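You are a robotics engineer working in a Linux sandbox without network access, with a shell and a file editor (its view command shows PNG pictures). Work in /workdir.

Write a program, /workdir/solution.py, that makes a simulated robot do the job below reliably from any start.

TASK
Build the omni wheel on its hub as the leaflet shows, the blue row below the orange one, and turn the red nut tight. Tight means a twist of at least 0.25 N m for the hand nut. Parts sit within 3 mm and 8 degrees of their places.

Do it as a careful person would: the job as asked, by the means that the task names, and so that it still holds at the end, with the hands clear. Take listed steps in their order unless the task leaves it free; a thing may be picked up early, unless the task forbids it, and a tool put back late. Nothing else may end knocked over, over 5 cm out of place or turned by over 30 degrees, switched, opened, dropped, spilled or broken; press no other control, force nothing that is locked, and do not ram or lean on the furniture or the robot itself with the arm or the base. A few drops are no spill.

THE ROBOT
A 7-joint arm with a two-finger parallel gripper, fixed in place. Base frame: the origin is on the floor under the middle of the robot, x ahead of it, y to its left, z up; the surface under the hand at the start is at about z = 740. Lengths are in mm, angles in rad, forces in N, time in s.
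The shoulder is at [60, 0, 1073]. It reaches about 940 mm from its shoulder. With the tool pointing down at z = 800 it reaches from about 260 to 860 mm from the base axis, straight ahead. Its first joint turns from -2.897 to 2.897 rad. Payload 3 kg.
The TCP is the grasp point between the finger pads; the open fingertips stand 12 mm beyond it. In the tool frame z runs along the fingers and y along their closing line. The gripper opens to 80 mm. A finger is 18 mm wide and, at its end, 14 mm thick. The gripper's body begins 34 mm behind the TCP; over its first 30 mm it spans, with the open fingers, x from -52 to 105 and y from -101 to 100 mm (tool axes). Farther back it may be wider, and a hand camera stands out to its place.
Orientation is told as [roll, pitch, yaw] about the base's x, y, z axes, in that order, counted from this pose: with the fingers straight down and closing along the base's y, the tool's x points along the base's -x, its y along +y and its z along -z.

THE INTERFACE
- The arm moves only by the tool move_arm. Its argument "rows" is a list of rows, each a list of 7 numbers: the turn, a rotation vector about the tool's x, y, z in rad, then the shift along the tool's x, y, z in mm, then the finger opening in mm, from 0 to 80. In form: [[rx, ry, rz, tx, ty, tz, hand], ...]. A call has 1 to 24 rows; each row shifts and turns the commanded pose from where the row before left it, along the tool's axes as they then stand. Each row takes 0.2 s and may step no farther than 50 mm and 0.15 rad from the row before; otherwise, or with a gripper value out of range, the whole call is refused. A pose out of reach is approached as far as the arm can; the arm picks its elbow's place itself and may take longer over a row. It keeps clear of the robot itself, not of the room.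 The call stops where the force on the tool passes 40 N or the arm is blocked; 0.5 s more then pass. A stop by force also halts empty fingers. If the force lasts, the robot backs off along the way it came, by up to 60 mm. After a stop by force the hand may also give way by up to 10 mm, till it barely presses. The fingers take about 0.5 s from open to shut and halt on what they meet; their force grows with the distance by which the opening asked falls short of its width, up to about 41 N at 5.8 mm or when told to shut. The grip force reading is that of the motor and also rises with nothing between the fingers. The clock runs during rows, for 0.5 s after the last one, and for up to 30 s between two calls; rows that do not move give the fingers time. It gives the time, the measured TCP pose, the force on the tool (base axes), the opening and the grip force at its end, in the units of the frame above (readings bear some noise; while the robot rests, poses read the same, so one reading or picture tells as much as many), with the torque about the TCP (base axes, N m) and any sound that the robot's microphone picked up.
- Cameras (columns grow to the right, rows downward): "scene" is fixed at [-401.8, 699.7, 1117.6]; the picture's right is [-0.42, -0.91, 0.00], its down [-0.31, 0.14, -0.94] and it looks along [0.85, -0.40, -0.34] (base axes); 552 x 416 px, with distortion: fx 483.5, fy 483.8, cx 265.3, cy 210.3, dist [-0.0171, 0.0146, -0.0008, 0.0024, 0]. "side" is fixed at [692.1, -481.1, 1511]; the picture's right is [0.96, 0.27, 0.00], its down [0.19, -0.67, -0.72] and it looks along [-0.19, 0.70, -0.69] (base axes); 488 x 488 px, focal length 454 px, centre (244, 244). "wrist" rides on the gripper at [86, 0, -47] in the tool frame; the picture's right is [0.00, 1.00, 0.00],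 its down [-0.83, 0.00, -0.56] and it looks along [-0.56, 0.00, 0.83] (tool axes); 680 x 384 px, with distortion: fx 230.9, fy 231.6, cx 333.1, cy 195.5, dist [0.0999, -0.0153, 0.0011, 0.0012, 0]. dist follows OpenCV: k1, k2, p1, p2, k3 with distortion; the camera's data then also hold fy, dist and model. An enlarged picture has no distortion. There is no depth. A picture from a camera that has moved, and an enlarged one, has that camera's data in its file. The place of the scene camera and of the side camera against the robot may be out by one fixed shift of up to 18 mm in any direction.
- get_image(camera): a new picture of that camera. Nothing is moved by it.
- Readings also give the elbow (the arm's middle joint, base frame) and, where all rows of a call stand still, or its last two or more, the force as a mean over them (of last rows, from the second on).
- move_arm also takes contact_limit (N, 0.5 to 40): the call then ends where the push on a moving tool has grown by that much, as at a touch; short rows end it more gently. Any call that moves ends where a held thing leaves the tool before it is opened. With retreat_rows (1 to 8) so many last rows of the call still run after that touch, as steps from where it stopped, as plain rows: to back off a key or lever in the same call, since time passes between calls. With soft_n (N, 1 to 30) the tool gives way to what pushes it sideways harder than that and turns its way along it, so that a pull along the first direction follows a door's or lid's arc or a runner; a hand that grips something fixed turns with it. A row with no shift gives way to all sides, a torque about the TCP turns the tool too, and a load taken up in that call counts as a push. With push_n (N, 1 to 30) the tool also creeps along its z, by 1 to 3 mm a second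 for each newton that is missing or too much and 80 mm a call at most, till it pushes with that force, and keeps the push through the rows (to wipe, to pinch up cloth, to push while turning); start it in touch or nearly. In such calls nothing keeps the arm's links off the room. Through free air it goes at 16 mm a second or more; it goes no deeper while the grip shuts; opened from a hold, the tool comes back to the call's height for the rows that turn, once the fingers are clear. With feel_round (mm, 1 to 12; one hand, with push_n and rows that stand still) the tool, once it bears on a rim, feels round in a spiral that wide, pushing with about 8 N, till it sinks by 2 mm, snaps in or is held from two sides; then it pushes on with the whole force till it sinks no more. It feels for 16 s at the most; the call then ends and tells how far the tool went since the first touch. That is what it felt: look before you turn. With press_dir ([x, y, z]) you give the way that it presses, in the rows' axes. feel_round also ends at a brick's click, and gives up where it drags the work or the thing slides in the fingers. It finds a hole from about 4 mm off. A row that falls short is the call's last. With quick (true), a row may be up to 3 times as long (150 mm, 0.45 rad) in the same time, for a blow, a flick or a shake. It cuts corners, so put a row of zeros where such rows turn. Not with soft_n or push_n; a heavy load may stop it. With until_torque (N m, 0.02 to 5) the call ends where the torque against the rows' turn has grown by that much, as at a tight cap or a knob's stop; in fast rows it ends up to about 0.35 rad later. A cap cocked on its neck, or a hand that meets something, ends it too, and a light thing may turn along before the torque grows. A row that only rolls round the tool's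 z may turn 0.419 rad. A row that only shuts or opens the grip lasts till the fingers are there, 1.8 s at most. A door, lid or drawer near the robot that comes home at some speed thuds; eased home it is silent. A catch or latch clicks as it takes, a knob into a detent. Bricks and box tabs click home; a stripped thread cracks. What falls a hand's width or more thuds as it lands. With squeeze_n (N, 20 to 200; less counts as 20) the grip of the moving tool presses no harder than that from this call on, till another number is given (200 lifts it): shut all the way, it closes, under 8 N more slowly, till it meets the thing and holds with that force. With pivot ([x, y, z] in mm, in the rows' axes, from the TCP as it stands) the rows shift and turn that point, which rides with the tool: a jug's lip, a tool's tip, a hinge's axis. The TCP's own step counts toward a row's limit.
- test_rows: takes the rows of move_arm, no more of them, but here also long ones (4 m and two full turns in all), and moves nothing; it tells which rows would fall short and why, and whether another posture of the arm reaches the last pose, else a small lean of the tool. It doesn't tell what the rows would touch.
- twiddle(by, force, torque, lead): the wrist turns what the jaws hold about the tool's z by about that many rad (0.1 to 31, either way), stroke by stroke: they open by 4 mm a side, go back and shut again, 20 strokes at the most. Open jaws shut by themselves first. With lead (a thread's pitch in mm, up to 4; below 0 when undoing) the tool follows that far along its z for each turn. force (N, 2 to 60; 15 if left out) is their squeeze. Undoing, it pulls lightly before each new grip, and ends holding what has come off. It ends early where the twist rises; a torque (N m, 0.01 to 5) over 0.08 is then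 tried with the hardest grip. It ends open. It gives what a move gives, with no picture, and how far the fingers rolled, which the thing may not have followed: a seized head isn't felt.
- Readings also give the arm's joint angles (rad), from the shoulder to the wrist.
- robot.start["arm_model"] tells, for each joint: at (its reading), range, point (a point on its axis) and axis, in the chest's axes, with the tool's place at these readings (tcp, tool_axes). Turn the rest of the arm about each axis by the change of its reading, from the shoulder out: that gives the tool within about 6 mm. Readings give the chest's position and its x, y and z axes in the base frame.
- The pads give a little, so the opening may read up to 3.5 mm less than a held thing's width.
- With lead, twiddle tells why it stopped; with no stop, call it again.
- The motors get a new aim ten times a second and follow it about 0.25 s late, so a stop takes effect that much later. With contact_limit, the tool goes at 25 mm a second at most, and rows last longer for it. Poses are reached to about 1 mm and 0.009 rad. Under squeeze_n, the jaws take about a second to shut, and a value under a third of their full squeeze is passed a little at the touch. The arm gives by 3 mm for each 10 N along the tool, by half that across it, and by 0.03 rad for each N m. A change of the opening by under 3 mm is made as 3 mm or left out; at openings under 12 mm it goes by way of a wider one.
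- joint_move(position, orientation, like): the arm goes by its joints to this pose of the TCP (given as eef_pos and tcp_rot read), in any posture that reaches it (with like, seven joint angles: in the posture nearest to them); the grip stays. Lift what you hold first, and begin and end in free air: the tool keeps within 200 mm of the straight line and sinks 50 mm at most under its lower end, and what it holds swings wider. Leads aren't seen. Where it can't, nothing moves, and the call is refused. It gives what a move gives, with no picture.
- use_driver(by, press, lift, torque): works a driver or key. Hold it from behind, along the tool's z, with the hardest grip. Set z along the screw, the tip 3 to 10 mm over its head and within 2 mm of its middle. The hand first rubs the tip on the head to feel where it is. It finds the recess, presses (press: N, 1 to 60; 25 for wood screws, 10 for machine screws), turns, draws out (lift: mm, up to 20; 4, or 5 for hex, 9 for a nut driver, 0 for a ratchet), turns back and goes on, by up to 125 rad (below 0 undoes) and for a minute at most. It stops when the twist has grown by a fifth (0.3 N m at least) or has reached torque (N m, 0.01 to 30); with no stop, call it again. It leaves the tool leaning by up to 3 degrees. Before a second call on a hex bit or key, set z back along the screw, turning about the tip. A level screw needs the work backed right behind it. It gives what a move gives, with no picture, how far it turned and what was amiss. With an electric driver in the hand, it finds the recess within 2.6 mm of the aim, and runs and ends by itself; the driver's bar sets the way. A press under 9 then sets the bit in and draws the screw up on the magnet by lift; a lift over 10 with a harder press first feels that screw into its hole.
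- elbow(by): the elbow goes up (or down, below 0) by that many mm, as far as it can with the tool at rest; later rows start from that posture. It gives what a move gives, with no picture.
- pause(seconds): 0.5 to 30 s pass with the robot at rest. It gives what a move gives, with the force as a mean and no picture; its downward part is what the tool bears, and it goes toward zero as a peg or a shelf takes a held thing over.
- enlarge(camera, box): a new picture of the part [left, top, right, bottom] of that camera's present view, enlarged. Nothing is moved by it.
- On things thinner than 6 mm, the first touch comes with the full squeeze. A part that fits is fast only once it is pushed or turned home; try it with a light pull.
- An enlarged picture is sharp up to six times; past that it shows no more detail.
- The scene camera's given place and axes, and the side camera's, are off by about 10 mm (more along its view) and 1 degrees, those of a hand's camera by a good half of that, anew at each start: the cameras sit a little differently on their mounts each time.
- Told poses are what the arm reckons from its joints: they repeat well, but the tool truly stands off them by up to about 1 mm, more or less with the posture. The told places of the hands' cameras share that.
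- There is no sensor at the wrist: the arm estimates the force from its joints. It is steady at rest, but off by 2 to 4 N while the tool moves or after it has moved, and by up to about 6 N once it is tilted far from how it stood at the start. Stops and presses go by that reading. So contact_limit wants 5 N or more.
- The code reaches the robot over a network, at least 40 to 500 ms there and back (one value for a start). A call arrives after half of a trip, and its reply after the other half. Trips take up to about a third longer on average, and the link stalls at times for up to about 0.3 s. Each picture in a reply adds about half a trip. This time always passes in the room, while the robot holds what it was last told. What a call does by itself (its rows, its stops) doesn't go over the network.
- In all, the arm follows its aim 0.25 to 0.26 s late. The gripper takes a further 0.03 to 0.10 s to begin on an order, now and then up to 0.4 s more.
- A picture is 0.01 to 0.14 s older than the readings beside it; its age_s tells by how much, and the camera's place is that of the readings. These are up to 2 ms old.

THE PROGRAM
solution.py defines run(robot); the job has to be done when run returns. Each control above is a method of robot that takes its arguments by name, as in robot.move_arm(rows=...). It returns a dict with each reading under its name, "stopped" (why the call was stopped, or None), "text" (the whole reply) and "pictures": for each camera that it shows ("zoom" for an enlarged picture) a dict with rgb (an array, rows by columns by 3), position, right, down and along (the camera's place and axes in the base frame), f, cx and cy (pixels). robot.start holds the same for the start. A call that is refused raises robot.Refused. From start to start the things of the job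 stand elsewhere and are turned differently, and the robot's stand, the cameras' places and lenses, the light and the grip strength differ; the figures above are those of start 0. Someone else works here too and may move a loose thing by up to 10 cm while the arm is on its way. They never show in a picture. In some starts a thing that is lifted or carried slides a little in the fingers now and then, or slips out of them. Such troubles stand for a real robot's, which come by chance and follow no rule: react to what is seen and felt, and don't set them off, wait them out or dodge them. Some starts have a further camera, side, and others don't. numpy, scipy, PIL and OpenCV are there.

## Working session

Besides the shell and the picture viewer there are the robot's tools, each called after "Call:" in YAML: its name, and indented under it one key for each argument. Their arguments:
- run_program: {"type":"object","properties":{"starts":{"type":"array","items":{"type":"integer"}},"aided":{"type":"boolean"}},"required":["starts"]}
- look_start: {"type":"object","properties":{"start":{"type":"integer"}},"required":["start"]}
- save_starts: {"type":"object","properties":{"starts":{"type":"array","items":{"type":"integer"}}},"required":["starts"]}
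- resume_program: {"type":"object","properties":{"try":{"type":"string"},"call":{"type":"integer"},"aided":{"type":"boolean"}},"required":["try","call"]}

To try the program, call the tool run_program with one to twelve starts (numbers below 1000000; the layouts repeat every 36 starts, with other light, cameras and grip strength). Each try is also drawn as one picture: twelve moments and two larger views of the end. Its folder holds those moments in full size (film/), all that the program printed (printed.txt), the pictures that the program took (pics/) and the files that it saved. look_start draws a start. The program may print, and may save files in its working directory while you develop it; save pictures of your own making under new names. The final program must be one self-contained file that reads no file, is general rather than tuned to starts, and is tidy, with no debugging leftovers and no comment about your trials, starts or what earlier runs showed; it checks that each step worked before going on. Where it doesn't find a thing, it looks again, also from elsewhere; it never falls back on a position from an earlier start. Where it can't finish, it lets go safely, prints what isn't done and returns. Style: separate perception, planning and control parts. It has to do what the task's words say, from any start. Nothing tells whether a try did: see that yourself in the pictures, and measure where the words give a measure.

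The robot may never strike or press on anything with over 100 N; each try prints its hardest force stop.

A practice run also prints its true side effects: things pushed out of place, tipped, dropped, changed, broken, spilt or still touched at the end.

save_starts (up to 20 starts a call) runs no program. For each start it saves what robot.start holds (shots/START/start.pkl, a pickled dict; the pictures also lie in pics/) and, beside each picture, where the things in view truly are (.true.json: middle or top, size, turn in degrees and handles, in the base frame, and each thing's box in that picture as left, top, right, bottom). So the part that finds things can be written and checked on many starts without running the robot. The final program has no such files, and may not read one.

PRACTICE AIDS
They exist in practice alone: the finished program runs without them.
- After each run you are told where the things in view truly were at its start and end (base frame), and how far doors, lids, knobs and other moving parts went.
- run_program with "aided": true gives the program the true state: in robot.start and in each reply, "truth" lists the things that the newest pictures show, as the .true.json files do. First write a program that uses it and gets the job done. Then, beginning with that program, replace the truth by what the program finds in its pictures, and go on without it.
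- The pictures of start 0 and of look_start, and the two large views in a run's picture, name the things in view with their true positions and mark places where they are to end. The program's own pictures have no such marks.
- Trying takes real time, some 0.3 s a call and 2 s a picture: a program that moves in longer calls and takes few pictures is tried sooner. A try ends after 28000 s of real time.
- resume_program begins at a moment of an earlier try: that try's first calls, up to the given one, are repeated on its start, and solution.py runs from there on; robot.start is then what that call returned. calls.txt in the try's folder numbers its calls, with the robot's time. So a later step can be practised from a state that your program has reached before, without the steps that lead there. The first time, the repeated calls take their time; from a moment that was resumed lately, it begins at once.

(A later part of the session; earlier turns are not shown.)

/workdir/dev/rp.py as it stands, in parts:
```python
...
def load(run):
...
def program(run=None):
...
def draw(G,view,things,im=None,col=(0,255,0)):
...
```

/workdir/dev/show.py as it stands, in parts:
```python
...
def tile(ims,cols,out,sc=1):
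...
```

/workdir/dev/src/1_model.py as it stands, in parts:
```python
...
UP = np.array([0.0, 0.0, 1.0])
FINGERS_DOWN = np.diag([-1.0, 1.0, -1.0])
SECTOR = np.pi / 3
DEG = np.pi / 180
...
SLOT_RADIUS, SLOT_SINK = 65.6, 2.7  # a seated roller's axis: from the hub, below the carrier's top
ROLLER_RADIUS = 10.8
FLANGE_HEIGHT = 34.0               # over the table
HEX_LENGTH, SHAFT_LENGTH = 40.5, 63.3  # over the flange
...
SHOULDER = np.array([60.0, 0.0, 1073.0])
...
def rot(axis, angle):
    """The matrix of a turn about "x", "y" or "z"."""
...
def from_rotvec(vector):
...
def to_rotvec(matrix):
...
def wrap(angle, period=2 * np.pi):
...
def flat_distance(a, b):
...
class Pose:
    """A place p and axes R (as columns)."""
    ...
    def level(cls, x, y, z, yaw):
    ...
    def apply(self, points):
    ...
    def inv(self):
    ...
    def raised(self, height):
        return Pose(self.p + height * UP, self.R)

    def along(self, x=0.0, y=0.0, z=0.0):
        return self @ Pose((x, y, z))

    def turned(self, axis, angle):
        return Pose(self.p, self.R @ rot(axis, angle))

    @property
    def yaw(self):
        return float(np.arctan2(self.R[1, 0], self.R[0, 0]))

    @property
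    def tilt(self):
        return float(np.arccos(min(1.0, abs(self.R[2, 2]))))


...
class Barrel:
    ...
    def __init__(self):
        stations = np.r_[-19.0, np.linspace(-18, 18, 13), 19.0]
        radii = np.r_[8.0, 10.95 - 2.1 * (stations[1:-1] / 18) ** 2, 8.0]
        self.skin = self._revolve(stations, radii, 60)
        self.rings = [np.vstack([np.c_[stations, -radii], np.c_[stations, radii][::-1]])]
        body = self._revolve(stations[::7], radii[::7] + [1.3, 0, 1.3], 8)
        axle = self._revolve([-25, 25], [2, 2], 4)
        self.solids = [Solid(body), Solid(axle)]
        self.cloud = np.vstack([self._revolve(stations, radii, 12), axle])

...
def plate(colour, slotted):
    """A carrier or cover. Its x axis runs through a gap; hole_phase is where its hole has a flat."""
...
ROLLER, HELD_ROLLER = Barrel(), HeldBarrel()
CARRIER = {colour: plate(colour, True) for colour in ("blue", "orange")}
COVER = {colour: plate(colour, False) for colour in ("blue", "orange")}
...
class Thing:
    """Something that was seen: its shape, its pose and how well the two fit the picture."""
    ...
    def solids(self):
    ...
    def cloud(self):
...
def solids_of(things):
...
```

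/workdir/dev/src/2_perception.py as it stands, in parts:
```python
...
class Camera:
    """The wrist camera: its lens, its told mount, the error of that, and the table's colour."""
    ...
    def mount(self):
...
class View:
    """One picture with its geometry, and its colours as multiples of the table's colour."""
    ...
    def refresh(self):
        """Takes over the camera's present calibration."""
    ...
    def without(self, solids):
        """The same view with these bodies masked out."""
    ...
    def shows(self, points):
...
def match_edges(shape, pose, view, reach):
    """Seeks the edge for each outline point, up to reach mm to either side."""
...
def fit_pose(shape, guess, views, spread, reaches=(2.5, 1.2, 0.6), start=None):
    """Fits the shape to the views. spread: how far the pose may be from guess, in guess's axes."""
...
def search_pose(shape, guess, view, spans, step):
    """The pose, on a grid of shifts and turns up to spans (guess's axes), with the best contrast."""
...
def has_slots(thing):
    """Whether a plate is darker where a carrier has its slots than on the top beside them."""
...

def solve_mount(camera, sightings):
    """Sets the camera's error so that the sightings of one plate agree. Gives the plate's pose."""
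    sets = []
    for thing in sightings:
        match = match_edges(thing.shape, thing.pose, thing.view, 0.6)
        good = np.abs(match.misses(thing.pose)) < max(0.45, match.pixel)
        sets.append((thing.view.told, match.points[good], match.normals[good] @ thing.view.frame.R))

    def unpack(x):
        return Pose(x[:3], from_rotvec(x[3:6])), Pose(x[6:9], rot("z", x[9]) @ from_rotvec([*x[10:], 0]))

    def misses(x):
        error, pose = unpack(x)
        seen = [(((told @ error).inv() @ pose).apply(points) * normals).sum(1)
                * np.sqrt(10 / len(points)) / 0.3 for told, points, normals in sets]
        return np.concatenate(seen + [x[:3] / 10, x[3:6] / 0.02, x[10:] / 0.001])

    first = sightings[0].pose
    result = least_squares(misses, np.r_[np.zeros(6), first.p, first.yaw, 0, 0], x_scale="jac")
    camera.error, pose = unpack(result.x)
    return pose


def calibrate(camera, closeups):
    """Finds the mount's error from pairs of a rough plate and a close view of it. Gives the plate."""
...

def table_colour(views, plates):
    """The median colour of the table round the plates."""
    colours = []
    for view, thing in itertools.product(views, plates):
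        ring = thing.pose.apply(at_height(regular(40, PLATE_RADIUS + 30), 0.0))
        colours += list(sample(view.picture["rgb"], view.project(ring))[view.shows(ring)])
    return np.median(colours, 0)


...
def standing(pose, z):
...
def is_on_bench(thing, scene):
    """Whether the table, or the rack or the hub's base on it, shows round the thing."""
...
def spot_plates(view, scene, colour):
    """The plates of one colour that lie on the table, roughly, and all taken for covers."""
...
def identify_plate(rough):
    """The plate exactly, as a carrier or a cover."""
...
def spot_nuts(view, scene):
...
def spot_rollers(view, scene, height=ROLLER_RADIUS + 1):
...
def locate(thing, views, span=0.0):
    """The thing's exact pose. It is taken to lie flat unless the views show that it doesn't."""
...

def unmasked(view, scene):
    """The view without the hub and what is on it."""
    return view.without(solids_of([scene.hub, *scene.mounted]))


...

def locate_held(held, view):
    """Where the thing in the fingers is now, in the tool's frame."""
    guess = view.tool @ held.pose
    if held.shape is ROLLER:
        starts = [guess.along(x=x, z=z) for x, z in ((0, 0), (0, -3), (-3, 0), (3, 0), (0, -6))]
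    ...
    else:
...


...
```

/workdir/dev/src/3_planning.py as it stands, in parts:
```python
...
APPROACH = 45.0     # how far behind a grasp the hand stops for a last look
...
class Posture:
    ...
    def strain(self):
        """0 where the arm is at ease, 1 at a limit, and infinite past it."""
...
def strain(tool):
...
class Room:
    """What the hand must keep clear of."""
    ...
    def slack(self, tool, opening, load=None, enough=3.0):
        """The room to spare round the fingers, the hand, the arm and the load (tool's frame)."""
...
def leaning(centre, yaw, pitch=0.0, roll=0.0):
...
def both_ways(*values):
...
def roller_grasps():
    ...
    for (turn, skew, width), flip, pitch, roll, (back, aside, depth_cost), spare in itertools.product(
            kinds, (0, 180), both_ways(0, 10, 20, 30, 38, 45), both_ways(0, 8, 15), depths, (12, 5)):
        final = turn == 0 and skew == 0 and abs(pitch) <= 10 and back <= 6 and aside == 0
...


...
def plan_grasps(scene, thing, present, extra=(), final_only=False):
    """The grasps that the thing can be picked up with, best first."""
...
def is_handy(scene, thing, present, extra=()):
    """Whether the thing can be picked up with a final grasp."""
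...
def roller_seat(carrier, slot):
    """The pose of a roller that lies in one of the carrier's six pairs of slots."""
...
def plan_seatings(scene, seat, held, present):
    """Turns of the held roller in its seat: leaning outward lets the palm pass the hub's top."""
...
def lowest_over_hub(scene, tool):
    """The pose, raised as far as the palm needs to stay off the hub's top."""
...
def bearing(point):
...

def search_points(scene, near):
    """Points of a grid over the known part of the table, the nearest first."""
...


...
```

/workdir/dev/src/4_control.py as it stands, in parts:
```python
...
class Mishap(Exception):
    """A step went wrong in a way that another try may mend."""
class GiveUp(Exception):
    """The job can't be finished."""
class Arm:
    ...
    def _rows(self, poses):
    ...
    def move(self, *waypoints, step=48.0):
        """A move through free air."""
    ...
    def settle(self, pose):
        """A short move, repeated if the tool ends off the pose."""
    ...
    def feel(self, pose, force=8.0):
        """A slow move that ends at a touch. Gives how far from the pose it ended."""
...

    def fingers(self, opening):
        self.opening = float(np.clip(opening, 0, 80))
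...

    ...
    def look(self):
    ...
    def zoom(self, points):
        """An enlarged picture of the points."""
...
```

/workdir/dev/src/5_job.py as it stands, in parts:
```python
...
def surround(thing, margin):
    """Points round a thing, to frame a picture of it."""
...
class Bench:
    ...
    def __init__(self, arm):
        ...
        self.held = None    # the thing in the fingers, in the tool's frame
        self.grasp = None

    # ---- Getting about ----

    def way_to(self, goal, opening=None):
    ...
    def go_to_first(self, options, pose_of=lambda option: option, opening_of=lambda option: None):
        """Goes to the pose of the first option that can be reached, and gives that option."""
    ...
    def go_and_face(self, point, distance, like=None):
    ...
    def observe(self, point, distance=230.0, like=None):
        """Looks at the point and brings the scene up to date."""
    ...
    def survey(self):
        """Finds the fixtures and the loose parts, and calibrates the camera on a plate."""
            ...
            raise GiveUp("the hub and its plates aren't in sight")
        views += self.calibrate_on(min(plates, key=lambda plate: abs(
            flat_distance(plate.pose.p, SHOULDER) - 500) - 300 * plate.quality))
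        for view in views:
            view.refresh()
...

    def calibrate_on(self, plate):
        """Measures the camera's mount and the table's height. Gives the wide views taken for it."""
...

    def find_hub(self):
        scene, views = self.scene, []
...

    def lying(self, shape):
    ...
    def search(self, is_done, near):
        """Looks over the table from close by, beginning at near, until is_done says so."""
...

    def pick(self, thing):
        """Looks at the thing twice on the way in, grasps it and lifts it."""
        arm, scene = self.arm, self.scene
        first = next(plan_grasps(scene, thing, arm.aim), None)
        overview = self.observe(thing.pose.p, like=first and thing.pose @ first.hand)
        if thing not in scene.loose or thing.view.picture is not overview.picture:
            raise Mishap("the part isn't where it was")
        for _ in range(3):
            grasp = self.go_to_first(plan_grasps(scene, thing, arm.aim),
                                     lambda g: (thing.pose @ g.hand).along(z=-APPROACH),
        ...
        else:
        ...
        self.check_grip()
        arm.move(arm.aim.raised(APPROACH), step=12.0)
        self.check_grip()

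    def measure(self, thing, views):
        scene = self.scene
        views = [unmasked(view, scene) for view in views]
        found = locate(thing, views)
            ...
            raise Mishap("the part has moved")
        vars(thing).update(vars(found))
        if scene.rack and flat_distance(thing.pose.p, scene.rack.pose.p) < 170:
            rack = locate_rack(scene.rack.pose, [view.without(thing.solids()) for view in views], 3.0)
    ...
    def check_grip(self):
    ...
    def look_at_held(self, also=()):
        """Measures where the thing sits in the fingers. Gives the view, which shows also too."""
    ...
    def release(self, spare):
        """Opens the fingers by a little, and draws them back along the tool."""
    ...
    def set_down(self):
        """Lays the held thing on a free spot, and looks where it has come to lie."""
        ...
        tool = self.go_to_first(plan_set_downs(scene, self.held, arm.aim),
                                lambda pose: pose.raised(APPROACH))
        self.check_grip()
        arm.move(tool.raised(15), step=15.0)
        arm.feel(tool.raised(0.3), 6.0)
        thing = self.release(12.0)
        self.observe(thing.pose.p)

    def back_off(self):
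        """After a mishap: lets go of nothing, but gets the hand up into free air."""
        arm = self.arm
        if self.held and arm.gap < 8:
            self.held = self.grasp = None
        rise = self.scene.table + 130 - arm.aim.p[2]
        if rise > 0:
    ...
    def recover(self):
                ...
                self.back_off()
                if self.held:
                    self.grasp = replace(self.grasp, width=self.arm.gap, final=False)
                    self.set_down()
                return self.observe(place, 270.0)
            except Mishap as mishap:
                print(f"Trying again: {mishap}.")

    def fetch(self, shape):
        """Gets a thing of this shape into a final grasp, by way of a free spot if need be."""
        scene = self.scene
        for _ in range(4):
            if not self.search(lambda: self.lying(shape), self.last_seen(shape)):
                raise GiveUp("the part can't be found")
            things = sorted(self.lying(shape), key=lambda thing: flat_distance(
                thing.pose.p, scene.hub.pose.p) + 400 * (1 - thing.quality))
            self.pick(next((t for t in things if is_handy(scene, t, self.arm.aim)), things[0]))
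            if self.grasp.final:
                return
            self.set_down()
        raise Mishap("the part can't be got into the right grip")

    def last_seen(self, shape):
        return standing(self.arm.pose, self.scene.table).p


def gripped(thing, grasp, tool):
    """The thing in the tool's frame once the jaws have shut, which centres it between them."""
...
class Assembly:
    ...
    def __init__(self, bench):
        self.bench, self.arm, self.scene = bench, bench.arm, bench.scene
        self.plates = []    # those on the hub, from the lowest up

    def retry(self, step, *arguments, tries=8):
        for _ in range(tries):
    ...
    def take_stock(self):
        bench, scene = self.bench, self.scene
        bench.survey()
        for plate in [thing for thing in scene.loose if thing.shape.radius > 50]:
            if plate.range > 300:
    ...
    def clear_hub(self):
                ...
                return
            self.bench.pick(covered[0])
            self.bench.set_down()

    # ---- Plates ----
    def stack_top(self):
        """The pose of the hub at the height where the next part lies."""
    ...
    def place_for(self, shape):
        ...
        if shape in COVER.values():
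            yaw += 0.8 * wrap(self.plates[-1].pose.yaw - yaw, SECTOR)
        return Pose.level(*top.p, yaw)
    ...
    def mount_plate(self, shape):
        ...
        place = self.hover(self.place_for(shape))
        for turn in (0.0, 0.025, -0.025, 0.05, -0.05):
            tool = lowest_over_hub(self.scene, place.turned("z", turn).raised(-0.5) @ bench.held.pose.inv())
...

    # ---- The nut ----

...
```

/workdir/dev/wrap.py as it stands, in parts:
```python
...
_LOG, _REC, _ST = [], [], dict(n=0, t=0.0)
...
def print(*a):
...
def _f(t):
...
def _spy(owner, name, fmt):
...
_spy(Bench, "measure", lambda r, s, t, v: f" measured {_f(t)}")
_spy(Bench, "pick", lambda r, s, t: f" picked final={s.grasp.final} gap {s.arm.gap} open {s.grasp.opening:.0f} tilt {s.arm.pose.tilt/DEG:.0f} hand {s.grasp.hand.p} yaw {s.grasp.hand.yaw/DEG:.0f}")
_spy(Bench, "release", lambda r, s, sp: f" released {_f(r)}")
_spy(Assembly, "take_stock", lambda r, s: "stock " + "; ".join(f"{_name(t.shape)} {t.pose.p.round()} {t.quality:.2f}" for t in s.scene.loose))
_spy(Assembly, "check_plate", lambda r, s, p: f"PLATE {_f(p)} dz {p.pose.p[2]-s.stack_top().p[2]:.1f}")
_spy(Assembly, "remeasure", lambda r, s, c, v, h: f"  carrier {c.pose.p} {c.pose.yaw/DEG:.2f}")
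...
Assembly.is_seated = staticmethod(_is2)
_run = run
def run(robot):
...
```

View /workdir/dev/m.png

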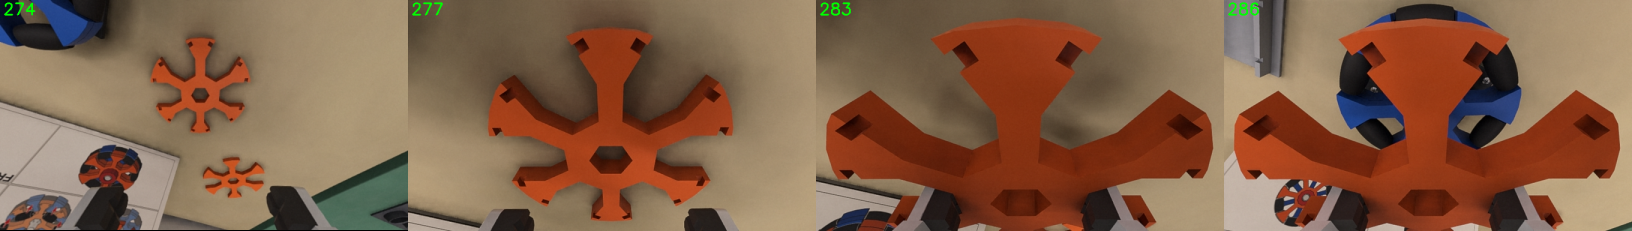

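```bash
cd /workdir; python - <<'E'
p='dev/src/2_perception.py';s=open(p).read()
a=s.index('def solve_mount(');b=s.index('def table_colour')
s=s[:a]+'''def calibrate(camera, sightings, table=None):
    """Sets the camera's error so that the sightings of one plate agree. Gives the plate.

    The sightings say little of how far down the tool the camera sits; a known table settles that.
    """
    sets = []
    for thing in sightings:
        match = match_edges(thing.shape, thing.pose, thing.view, 0.6)
        good = np.abs(match.misses(thing.pose)) < max(0.45, match.pixel)
        sets.append((thing.view.told, match.points[good], match.normals[good] @ thing.view.frame.R))

    def unpack(x):
        axes = rot("z", x[9]) @ from_rotvec([*x[10:], 0])
        return Pose(x[:3], from_rotvec(x[3:6])), Pose(x[6:9], axes)

    def misses(x):
        error, pose = unpack(x)
        seen = [(((told @ error).inv() @ pose).apply(points) * normals).sum(1)
                * np.sqrt(10 / len(points)) / 0.3 for told, points, normals in sets]
        height = [] if table is None else [(x[8] - table) / 0.02]
        return np.concatenate(seen + [x[:3] / 10, x[3:6] / 0.02, x[10:] / 0.001, height])

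    first = sightings[0]
    start = np.r_[np.zeros(6), first.pose.p, first.pose.yaw, 0, 0]
    camera.error, pose = unpack(least_squares(misses, start, x_scale="jac").x)
    for thing in sightings:
        thing.view.refresh()
        vars(thing).update(vars(fit_pose(thing.shape, pose, [thing.view], (3, 3, 3, 0.02, 0.02, 0.05))))
    return Thing(first.shape, pose, view=first.view)


def sight_plate(closeups):
    """Exact sightings of one plate by an uncalibrated camera, from pairs of rough plate and view."""
    colour, spread = closeups[0][0].shape.shade, (15, 15, 15, 0.02, 0.02, 0.2)
    fits = {CARRIER[colour]: [], COVER[colour]: []}
    for (rough, view), shape in itertools.product(closeups, fits):
        turns = np.round((closeups[0][0].pose.yaw - rough.pose.yaw) / SECTOR)
        guess = rough.pose.turned("z", turns * SECTOR)
        start = search_pose(shape, guess, view, (9, 9, 18, 0, 0, 0.1), 3.0)
        fits[shape].append(fit_pose(shape, guess, [view], spread, (4, 2.5, 1.2, 0.6), start))
    slotted = np.mean([has_slots(thing) for thing in fits[CARRIER[colour]]]) > 0.5
    return [thing for thing in fits[(CARRIER if slotted else COVER)[colour]] if thing.quality > 0.5]


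'''+s[b:]
open(p,'w').write(s)
E
cat > dev/t2.py <<'E'
import sys;sys.path.insert(0,'dev');from rp import *;from show import tile
G=program();globals().update({k:v for k,v in G.items() if k not in('print','run','__name__')})
start,rec,pics=load('runs/012_start0')
cam=Camera(start['pictures']['wrist'],Pose(start['eef_pos'],FINGERS_DOWN));cam.table_colour=np.array([179.,156,123])
def V(n):
    gap=[r['finger_gap'] for _,_,r in rec[:n] if 'finger_gap' in r][-1];return View(cam,rgb(pics[n]),gap)
ns=[n for n in pics if 8<n<=28 and 'dist' not in pics[n]]
rough=Thing(COVER['blue'],Pose.level(181,559,740,51.3*DEG))
S=sight_plate([(rough,V(n)) for n in ns])
for tb in (None,740,741):
    p=G['calibrate'].__closure__[1].cell_contents(cam,S,tb) if 0 else G['calibrate'](cam,S,tb)
    print(tb,p.pose.p,cam.error.p,1000*to_rotvec(cam.error.R),cam.mount.p,[(t.pose.p-p.pose.p).round(1) for t in S])
G['calibrate'](cam,S,740)
pickle.dump((cam.error.p,cam.error.R),open('dev/err012.pkl','wb'))
ims=[]
for n,x,y,yaw in((48,437.7,224.7,46.3),(149,365.8,240.6,74.9),(212,489.5,83.2,33.4)):
    v=V(n);t=locate(Thing(ROLLER,Pose.level(x,y,751,yaw*DEG)),[V(n-3),v]);print(t.pose.p,t.pose.tilt/DEG,t.quality);ims.append(draw(G,v,[t]))
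for n in (133,154,179):
    v=V(n);t=locate_held(Thing(ROLLER,Pose((0,0,8),FINGERS_DOWN)),v);print(t.pose.p,t.pose.R[:,0],t.quality);ims.append(draw(G,v,[Thing(HELD_ROLLER,v.tool@t.pose)]))
tile(ims,3,'dev/m.png',0.95)
E
sed -i 's/^_spy(_G, "calibrate".*/_spy(_G, "calibrate", lambda r, c, u, t=None: f"calib {len(u)} {_f(r)} err {c.error.p} {1000*to_rotvec(c.error.R)} res {max(np.abs(x.pose.p-r.pose.p).max() for x in u):.1f} colour {c.table_colour}")/' dev/wrap.py; python dev/t2.py
```

```text
None [181.  559.5 741.1] [ 1.3 -2.6 14. ] [9.8 1.8 0.9] [ 80.1   1.3 -34.8] [array([ 0.1, -0.1, -0.4]), array([-0. ,  0.1, -0.1]), array([ 0.1,  0.6, -0.6]), array([-0.1,  0. ,  0.1]), array([0.1, 0. , 0.2])]
740 [181.1 559.4 740. ] [ 1.6 -2.7 15. ] [12.4  0.5 -1. ] [ 79.7   1.6 -33.9] [array([ 0. , -0.3, -0.3]), array([ 0.1,  0.2, -0. ]), array([ 0.1,  0.8, -0.7]), array([ 0.1, -0. ,  0.2]), array([-0.1,  0.1,  0.2])]
741 [181.  559.5 741. ] [ 1.4 -2.6 14.1] [10.1  1.5  0.9] [ 80.1   1.4 -34.7] [array([ 0.1, -0.1, -0.3]), array([ 0. ,  0.1, -0.1]), array([ 0.1,  0.6, -0.6]), array([-0. ,  0. ,  0.1]), array([0.1, 0. , 0.1])]
[437.7 225.  752. ] 1.5729631097557657 0.6333333333333333
[365.8 241.1 751.6] 0.7905721102830606 0.7
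[489.6  83.4 751.9] 1.603204654642357 0.6444444444444445
[0.1 0.3 6.7] [-1.  0. -0.] 0.9523809523809523
[0.1 0.2 6.9] [-1.   0.   0.2] 0.8732394366197183
[0.5 0.3 7.1] [-1. -0. -0.] 0.9692307692307692
```

View /workdir/dev/m.png

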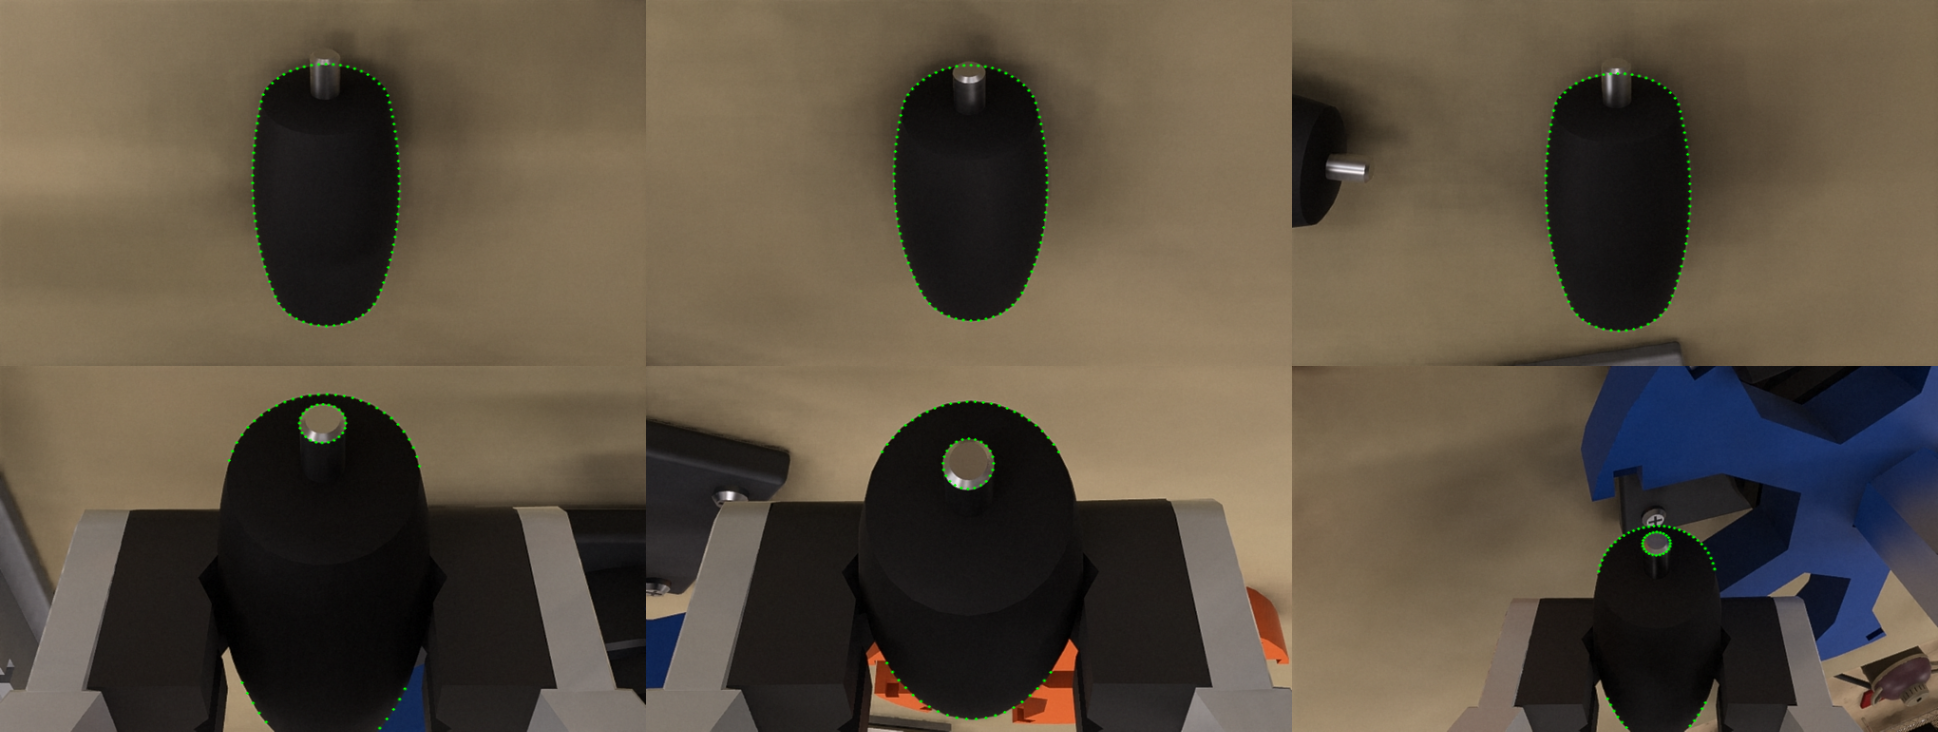

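```bash
cd /workdir; python - <<'E'
def sub(p,pairs):
    s=open(p).read()
    for a,b in pairs:
        if isinstance(a,tuple):
            i=s.index(a[0]);j=s.index(a[1],i);s=s[:i]+b+s[j:]
        else:
            assert a in s,a
            s=s.replace(a,b)
    open(p,'w').write(s)
open('dev/ed.py','w').write('''def sub(p,pairs):
    p='/workdir/dev/'+p
    s=open(p).read()
    for a,b in pairs:
        if isinstance(a,tuple):
            i=s.index(a[0]);j=s.index(a[1],i) if a[1] else len(s);s=s[:i]+b+s[j:]
        else:
            assert a in s,a
            s=s.replace(a,b)
    open(p,'w').write(s)
M,P,L,C,J='src/1_model.py','src/2_perception.py','src/3_planning.py','src/4_control.py','src/5_job.py'
''')
E
cat > /tmp/p.py <<'E'
import sys;sys.path.insert(0,'/workdir/dev');from ed import *
sub(M,[('''        stations = np.r_[-19.0, np.linspace(-18, 18, 13), 19.0]
        radii = np.r_[8.0, 10.95 - 2.1 * (stations[1:-1] / 18) ** 2, 8.0]
''','''        stations = np.linspace(-19, 19, 15)
        radii = 11.0 - 2.5 * (stations / 19) ** 2
'''),("radii[::7] + [1.3, 0, 1.3]","radii[::7] + [1.3, 0.5, 1.3]"),("ROLLER_RADIUS = 10.8","ROLLER_RADIUS = 11.0")])
sub(P,[('''def calibrate(camera, sightings, table=None):
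    """Sets the camera's error so that the sightings of one plate agree. Gives the plate.

    The sightings say little of how far down the tool the camera sits; a known table settles that.
    """''','''def calibrate(camera, sightings, table):
    """Sets the camera's error so that the sightings agree on one plate on the table. Gives that."""'''),
('''        height = [] if table is None else [(x[8] - table) / 0.02]
        return np.concatenate(seen + [x[:3] / 10, x[3:6] / 0.02, x[10:] / 0.001, height])''','''        priors = [x[:3] / 10, x[3:6] / 0.02, x[10:] / 0.002, (x[8:9] - table) / 0.02]
        return np.concatenate(seen + priors)'''),
("start = search_pose(shape, guess, view, (9, 9, 18, 0, 0, 0.1), 3.0)","start = search_pose(shape, guess, view, (18, 18, 18, 0, 0, 0.08), 3.0)"),
(("def unmasked(","def locate_held"),'''def facing(view, scene, point):
    """The view without those parts of the wheel that may hide, or be taken for, a thing at point."""
    if scene.hub is None:
        return view
    above = [thing for thing in scene.mounted if thing.shape is ROLLER
             or thing.pose.p[2] > point[2]]
    hub = scene.hub.solids()
    return view.without(solids_of(above) + (hub if point[2] < scene.hub.pose.p[2] else hub[:2]))


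def update_scene(scene, view, farthest=400.0):
    """Enters the loose things that the view shows, and strikes out those that are gone."""
    low = facing(view, scene, scene.table * UP)
    seen = spot_rollers(low, scene) + spot_nuts(low, scene)
    seen += [identify_plate(rough) for colour in COVER for rough in spot_plates(low, scene, colour)
             if rough.range < farthest]
    seen = [thing for thing in seen if thing.range < farthest and thing.quality > 0.55
            and is_on_bench(thing, scene)]
    for known in list(scene.loose):
        twins = [thing for thing in seen if thing.shape.shade == known.shape.shade
                 and flat_distance(thing.pose.p, known.pose.p) < max(16, 0.6 * known.shape.radius)]
        seen = [thing for thing in seen if thing not in twins]
        distance, open_view = np.linalg.norm(known.pose.p - view.eye), facing(view, scene, known.pose.p)
        if twins and (distance < 300 or distance < known.range):
            known.become(twins[0])
        elif not twins and distance < 330 and open_view.shows(known.cloud()).mean() > 0.6:
            again = locate(known, [open_view])
            if again.quality < 0.45 or np.linalg.norm(again.pose.p - known.pose.p) > 12:
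                scene.loose.remove(known)
            else:
                known.become(again)
    scene.loose += seen


def locate_near_seat(seat, view):
    """The roller that lies in the seat, or else on or beside it."""
    found = locate(Thing(ROLLER, seat), [view])
    if is_seated(found, seat):
        return found
    starts = [seat.along(x, y, z).turned("y", tilt) for y in (0, 6, -6) for x, z, tilt in
              ((0, 5, 0), (3, 7, -0.25), (-3, 7, 0.25))]
    return max([found] + [locate(Thing(ROLLER, start), [view]) for start in starts],
               key=lambda thing: thing.quality)


def is_seated(found, seat):
    off = seat.inv() @ found.pose
    return found.quality > 0.4 and np.linalg.norm(off.p) < 2.5 and abs(off.R[0, 0]) > np.cos(4.5 * DEG)


''')])
sub(M,[('''    @property
    def range(self):''','''    def become(self, other):
        vars(self).update(vars(other))

    @property
    def range(self):''')])
sub(P,[("vars(thing).update(vars(fit_pose(thing.shape, pose, [thing.view], (3, 3, 3, 0.02, 0.02, 0.05))))","thing.become(fit_pose(thing.shape, pose, [thing.view], (3, 3, 3, 0.02, 0.02, 0.05)))")])
sub(L,[("both_ways(0, 8, 15), depths","both_ways(0, 8, 15, 22), depths"),
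('''def search_points(''','''def plan_calibration(scene, plates):
    """A plate that stands free, and upright poses over it: high and low, each way round."""
    room = Room(scene)
    for plate in sorted(plates, key=lambda plate: abs(flat_distance(plate.pose.p, SHOULDER) - 480)
                        - 300 * plate.quality):
        for first, second in ((-0.7, 2.3), (0.0, 3.0), (-1.4, 1.6), (0.0, 1.8), (-1.0, 0.8)):
            poses = [leaning(standing(plate.pose, scene.table + height).p, bearing(plate.pose.p) + turn)
                     for height, turn in ((230, first), (230, second), (70, second), (70, first))]
            if all(strain(pose) < 0.5 and room.slack(pose, 80, enough=25) > 20
                   for pose in poses + [poses[-1].raised(-40)]):
                return plate, poses
    return None, []


def search_points(''')])
sub(C,[('''    def fingers(self''','''    def press(self, force):
        """Creeps along the tool till it pushes with this force."""
        self.reading = self.robot.move_arm(rows=self._rows([self.aim] * 12), push_n=force)
        self.aim = self.pose

    def fingers(self''')])
sub(J,[('''        views += self.calibrate_on(min(plates, key=lambda plate: abs(
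            flat_distance(plate.pose.p, SHOULDER) - 500) - 300 * plate.quality))
''','''        views += self.calibrate_on(plates)
'''),
(("    def calibrate_on(","    def find_hub"),'''    def calibrate_on(self, plates):
        """Measures the camera's mount and the table's height. Gives the wide views taken for it."""
        arm, scene = self.arm, self.scene
        plate, poses = plan_calibration(scene, plates)
        views, closeups = [], []
        for pose in poses:
            self.go_to_first([pose])
            if len(views) < 2:
                views.append(arm.look())
                plate = min(spot_plates(views[-1], scene, plate.shape.shade) or [plate],
                            key=lambda rough, near=plate: flat_distance(rough.pose.p, near.pose.p))
            closeups.append((plate, arm.zoom(surround(plate, 20))))
        sightings = sight_plate(closeups) if closeups else []
        if len(sightings) < 4:
            raise Mishap("the camera couldn't be calibrated")
        plate = calibrate(arm.camera, sightings, scene.table)
        if max(np.linalg.norm(thing.pose.p - plate.pose.p) for thing in sightings) > 3:
            raise Mishap("the plate moved while the camera was calibrated on it")
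        reach = plate.shape.height + 12
        arm.opening = 28.0
        arm.move(Pose(plate.pose.p + (reach + 14) * UP, arm.aim.R))
        arm.press(7.0)
        table = arm.pose.p[2] - reach
        arm.move(arm.aim.raised(40))
        if abs(table - scene.table) > 6:
            raise Mishap("the plate wasn't felt where it was seen")
        scene.table = table
        calibrate(arm.camera, sightings, table)
        return views

'''),
(("    def pick(self","        for _ in range(3):\n            grasp"),'''    def pick(self, thing):
        """Looks at the thing twice on the way in, grasps and lifts it. Gives False if it is gone."""
        arm, scene = self.arm, self.scene
        self.last_place[thing.shape] = thing.pose.p
        first = next(plan_grasps(scene, thing, arm.aim), None)
        shape, overview = thing.shape, self.observe(thing.pose.p, like=first and thing.pose @ first.hand)
        if thing not in scene.loose or thing.shape is not shape:
            return False
'''),
('''        arm.move(arm.aim.raised(APPROACH), step=12.0)
        self.check_grip()
''','''        arm.move(arm.aim.raised(APPROACH), step=15.0)
        self.check_grip()
        return True
'''),
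("views = [unmasked(view, scene) for view in views]","views = [facing(view, scene, thing.pose.p) for view in views]"),
("        vars(thing).update(vars(found))\n","        thing.become(found)\n"),
("        self.grasp = None\n\n","        self.grasp = None\n        self.last_place = {}\n\n"),
('''        arm.move(tool.raised(15), step=15.0)
        arm.feel(tool.raised(0.3), 6.0)
        thing = self.release(12.0)
''','''        arm.feel(tool.raised(0.5), 8.0)
        thing = self.release(12.0)
'''),
("lambda pose: pose.raised(APPROACH))","lambda pose: pose.raised(35))"),
('''        if self.held and arm.gap < 8:
            self.held = self.grasp = None
''','''        if self.held:
            arm.fingers(0)
        if self.held and arm.gap < 8:
            self.last_place[self.held.shape] = standing(arm.pose, self.scene.table).p
            self.held = self.grasp = None
'''),
(("    def fetch(","def gripped"),'''    def fetch(self, shape):
        """Gets a thing of this shape into a final grasp, by way of a free spot if need be."""
        scene, hub = self.scene, self.scene.hub.pose.p
        for _ in range(6):
            if not self.search(lambda: self.lying(shape), self.last_place.get(shape, hub)):
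                raise GiveUp("the part can't be found")
            things = sorted(self.lying(shape), key=lambda thing: flat_distance(thing.pose.p, hub)
                            + 200 * (1 - thing.quality))
            on_wheel = things[0].pose.p[2] > hub[2]
            thing = next((t for t in things if on_wheel or is_handy(scene, t, self.arm.aim)), things[0])
            if self.pick(thing):
                if self.grasp.final:
                    return
                self.set_down()
        raise Mishap("the part can't be got into the right grip")


'''),
('''        bench.survey()
''','''        for attempt in range(3, 0, -1):
            try:
                bench.survey()
                break
            except Mishap as mishap:
                if attempt == 1:
                    raise
                print(f"Trying again: {mishap}.")
                bench.back_off()
'''),
('''            self.bench.pick(covered[0])
            self.bench.set_down()
''','''            if self.bench.pick(covered[0]):
                self.bench.set_down()
'''),
("yaw += 0.8 * wrap(","yaw += wrap("),
(("        for turn in (0.0, 0.025","    # ---- The nut"),'''        for turn in (0.0, 0.02, -0.02, 0.04, -0.04):
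            tool = lowest_over_hub(self.scene, place.turned("z", turn) @ bench.held.pose.inv())
            if turn:
                arm.move(standing(tool, arm.pose.p[2] + 4))
            if arm.feel(tool, 12.0) < 3.0:
                break
            bench.check_grip()
        else:
            arm.move(standing(arm.aim, self.scene.hub.pose.p[2] + SHAFT_LENGTH + 35), step=10.0)
            raise Mishap("the plate doesn't go down the hub")
        bench.check_grip()
        bench.release(9.0)
        plate = Thing(shape, place)
        self.scene.mounted.append(plate)
        for force in (10.0, 25.0, None):
            if self.lies_home(plate):
                return self.plates.append(plate)
            if force:
                self.press_home(plate, tool.R, force)
        raise GiveUp("the plate doesn't lie in its place")

    def lies_home(self, plate):
        """Measures the plate on the hub, and tells whether it lies all the way down."""
        arm, scene = self.arm, self.scene
        views = [arm.zoom(surround(plate, 5))]
        self.bench.go_and_face(plate.pose.p, 200.0)
        views.append(arm.zoom(surround(plate, 5)))
        views = [view.without(scene.hub.solids()[:2]) for view in views]
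        start = search_pose(plate.shape, plate.pose.raised(9), views[0], (0, 0, 12, 0, 0, 0.04), 1.0)
        found = max((fit_pose(plate.shape, plate.pose, views, (2, 2, 10, 0.03, 0.03, 0.1), start=begin)
                     for begin in (start, plate.pose)), key=lambda thing: thing.quality)
        home = found.quality > 0.4 and abs(found.pose.p[2] - plate.pose.p[2]) < 1.6
        if home and found.pose.tilt < 1.0 * DEG:
            plate.pose = Pose.level(*found.pose.p, found.pose.yaw)
            return True
        return False

    def press_home(self, plate, axes, force):
        """Pushes on the plate's core with the fingertips, one on each side of the hub."""
        arm = self.arm
        tool = Pose(plate.pose.p + (plate.shape.height + 11) * UP, leaning(UP, Pose(R=-axes).yaw).R)
        tool = lowest_over_hub(self.scene, tool)
        self.bench.go_to_first([tool.raised(55)], opening_of=lambda _: 34.0)
        arm.feel(tool, force)
        arm.move(tool.raised(APPROACH))

    # ---- Rollers ----

    def remeasure(self, view, hiding=()):
        """Follows the top carrier, which has some play on the hub."""
        carrier = self.plates[-1]
        hiding = self.scene.hub.solids()[:2] + solids_of([*self.row.values(), *hiding])
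        found = fit_pose(carrier.shape, carrier.pose, [view.without(hiding)],
                         (1, 1, 0.5, 0.002, 0.002, 0.04))
        if found.quality > 0.4:
            carrier.pose = found.pose

    def mount_roller(self, slot):
        bench, arm, scene, carrier = self.bench, self.arm, self.scene, self.plates[-1]
        bench.fetch(ROLLER)
        bench.look_at_held()

        def seated(turn):
            return roller_seat(carrier, slot) @ turn @ bench.held.pose.inv()

        turn = bench.go_to_first(plan_seatings(scene, roller_seat(carrier, slot), bench.held, arm.aim),
                                 lambda turn: seated(turn).raised(30))
        view = bench.look_at_held([surround(Thing(ROLLER, roller_seat(carrier, slot)), 22)])
        self.remeasure(view, [Thing(ROLLER, view.tool @ bench.held.pose)])
        arm.settle(seated(turn).raised(15))
        arm.feel(seated(turn).raised(0.5), 15.0)
        bench.check_grip()
        bench.release(8.0)
        roller = Thing(ROLLER, roller_seat(carrier, slot))
        view = arm.zoom(surround(roller, 22))
        self.remeasure(view, [roller])
        if not self.check_slot(slot, view):
            raise Mishap("the roller isn't in its slots")

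    def check_slot(self, slot, view):
        """Whether a roller is seated there. One that lies amiss counts as loose again."""
        scene, seat = self.scene, roller_seat(self.plates[-1], slot)
        if slot in self.row:
            scene.mounted.remove(self.row.pop(slot))
        found = locate_near_seat(seat, view.without(scene.hub.solids()[:2]))
        if is_seated(found, seat):
            self.row[slot] = Thing(ROLLER, seat)
            scene.mounted.append(self.row[slot])
        elif found.quality > 0.5:
            scene.loose.append(found)
        return slot in self.row

    def mount_row(self):
        self.row, carrier = {}, self.plates[-1]
        for _ in range(3):
            for slot in range(6):
                if slot not in self.row:
                    self.retry(self.mount_roller, slot)
            self.bench.go_and_face(carrier.pose.p, 190.0, leaning(UP, bearing(carrier.pose.p), 0.4))
            view = self.arm.zoom(surround(carrier, 8))
            self.remeasure(view)
            if all([self.check_slot(slot, view) for slot in range(6)]):
                return
        raise GiveUp("the rollers don't all lie in their slots")

'''),
("from the lowest up\n","from the lowest up\n        self.row = {}       # the rollers in the top carrier, by slot\n"),
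])
sub('wrap.py',[(('_spy(Assembly, "check_plate"','_run = run'),'''_spy(Assembly, "lies_home", lambda r, s, p: f"PLATE {r} {_f(_ST['fit'])} dz {_ST['fit'].pose.p[2]-s.stack_top().p[2]:.1f}")
_spy(_G, "fit_pose", lambda r, *a, **k: _ST.update(fit=r))
_spy(Assembly, "remeasure", lambda r, s, *a: f"  carrier {s.plates[-1].pose.p} {s.plates[-1].pose.yaw/DEG:.2f} q {_ST['fit'].quality:.2f}")
_spy(_G, "locate_near_seat", lambda r, seat, v: f"SEAT {is_seated(r, seat)} off {(seat.inv()@r.pose).p} axle {(seat.inv()@r.pose).R[1:,0]/DEG} q {r.quality:.2f}")
_spy(Arm, "press", lambda r, s, f: f"press {s.pose.p} {s.reading['ft_force']} {s.reading['text'][-100:]!r}")
'''),('f" picked final','" gone" if not r else f" picked final')])
E
python /tmp/p.py; dev/build.sh
```

```text
(no output)
```

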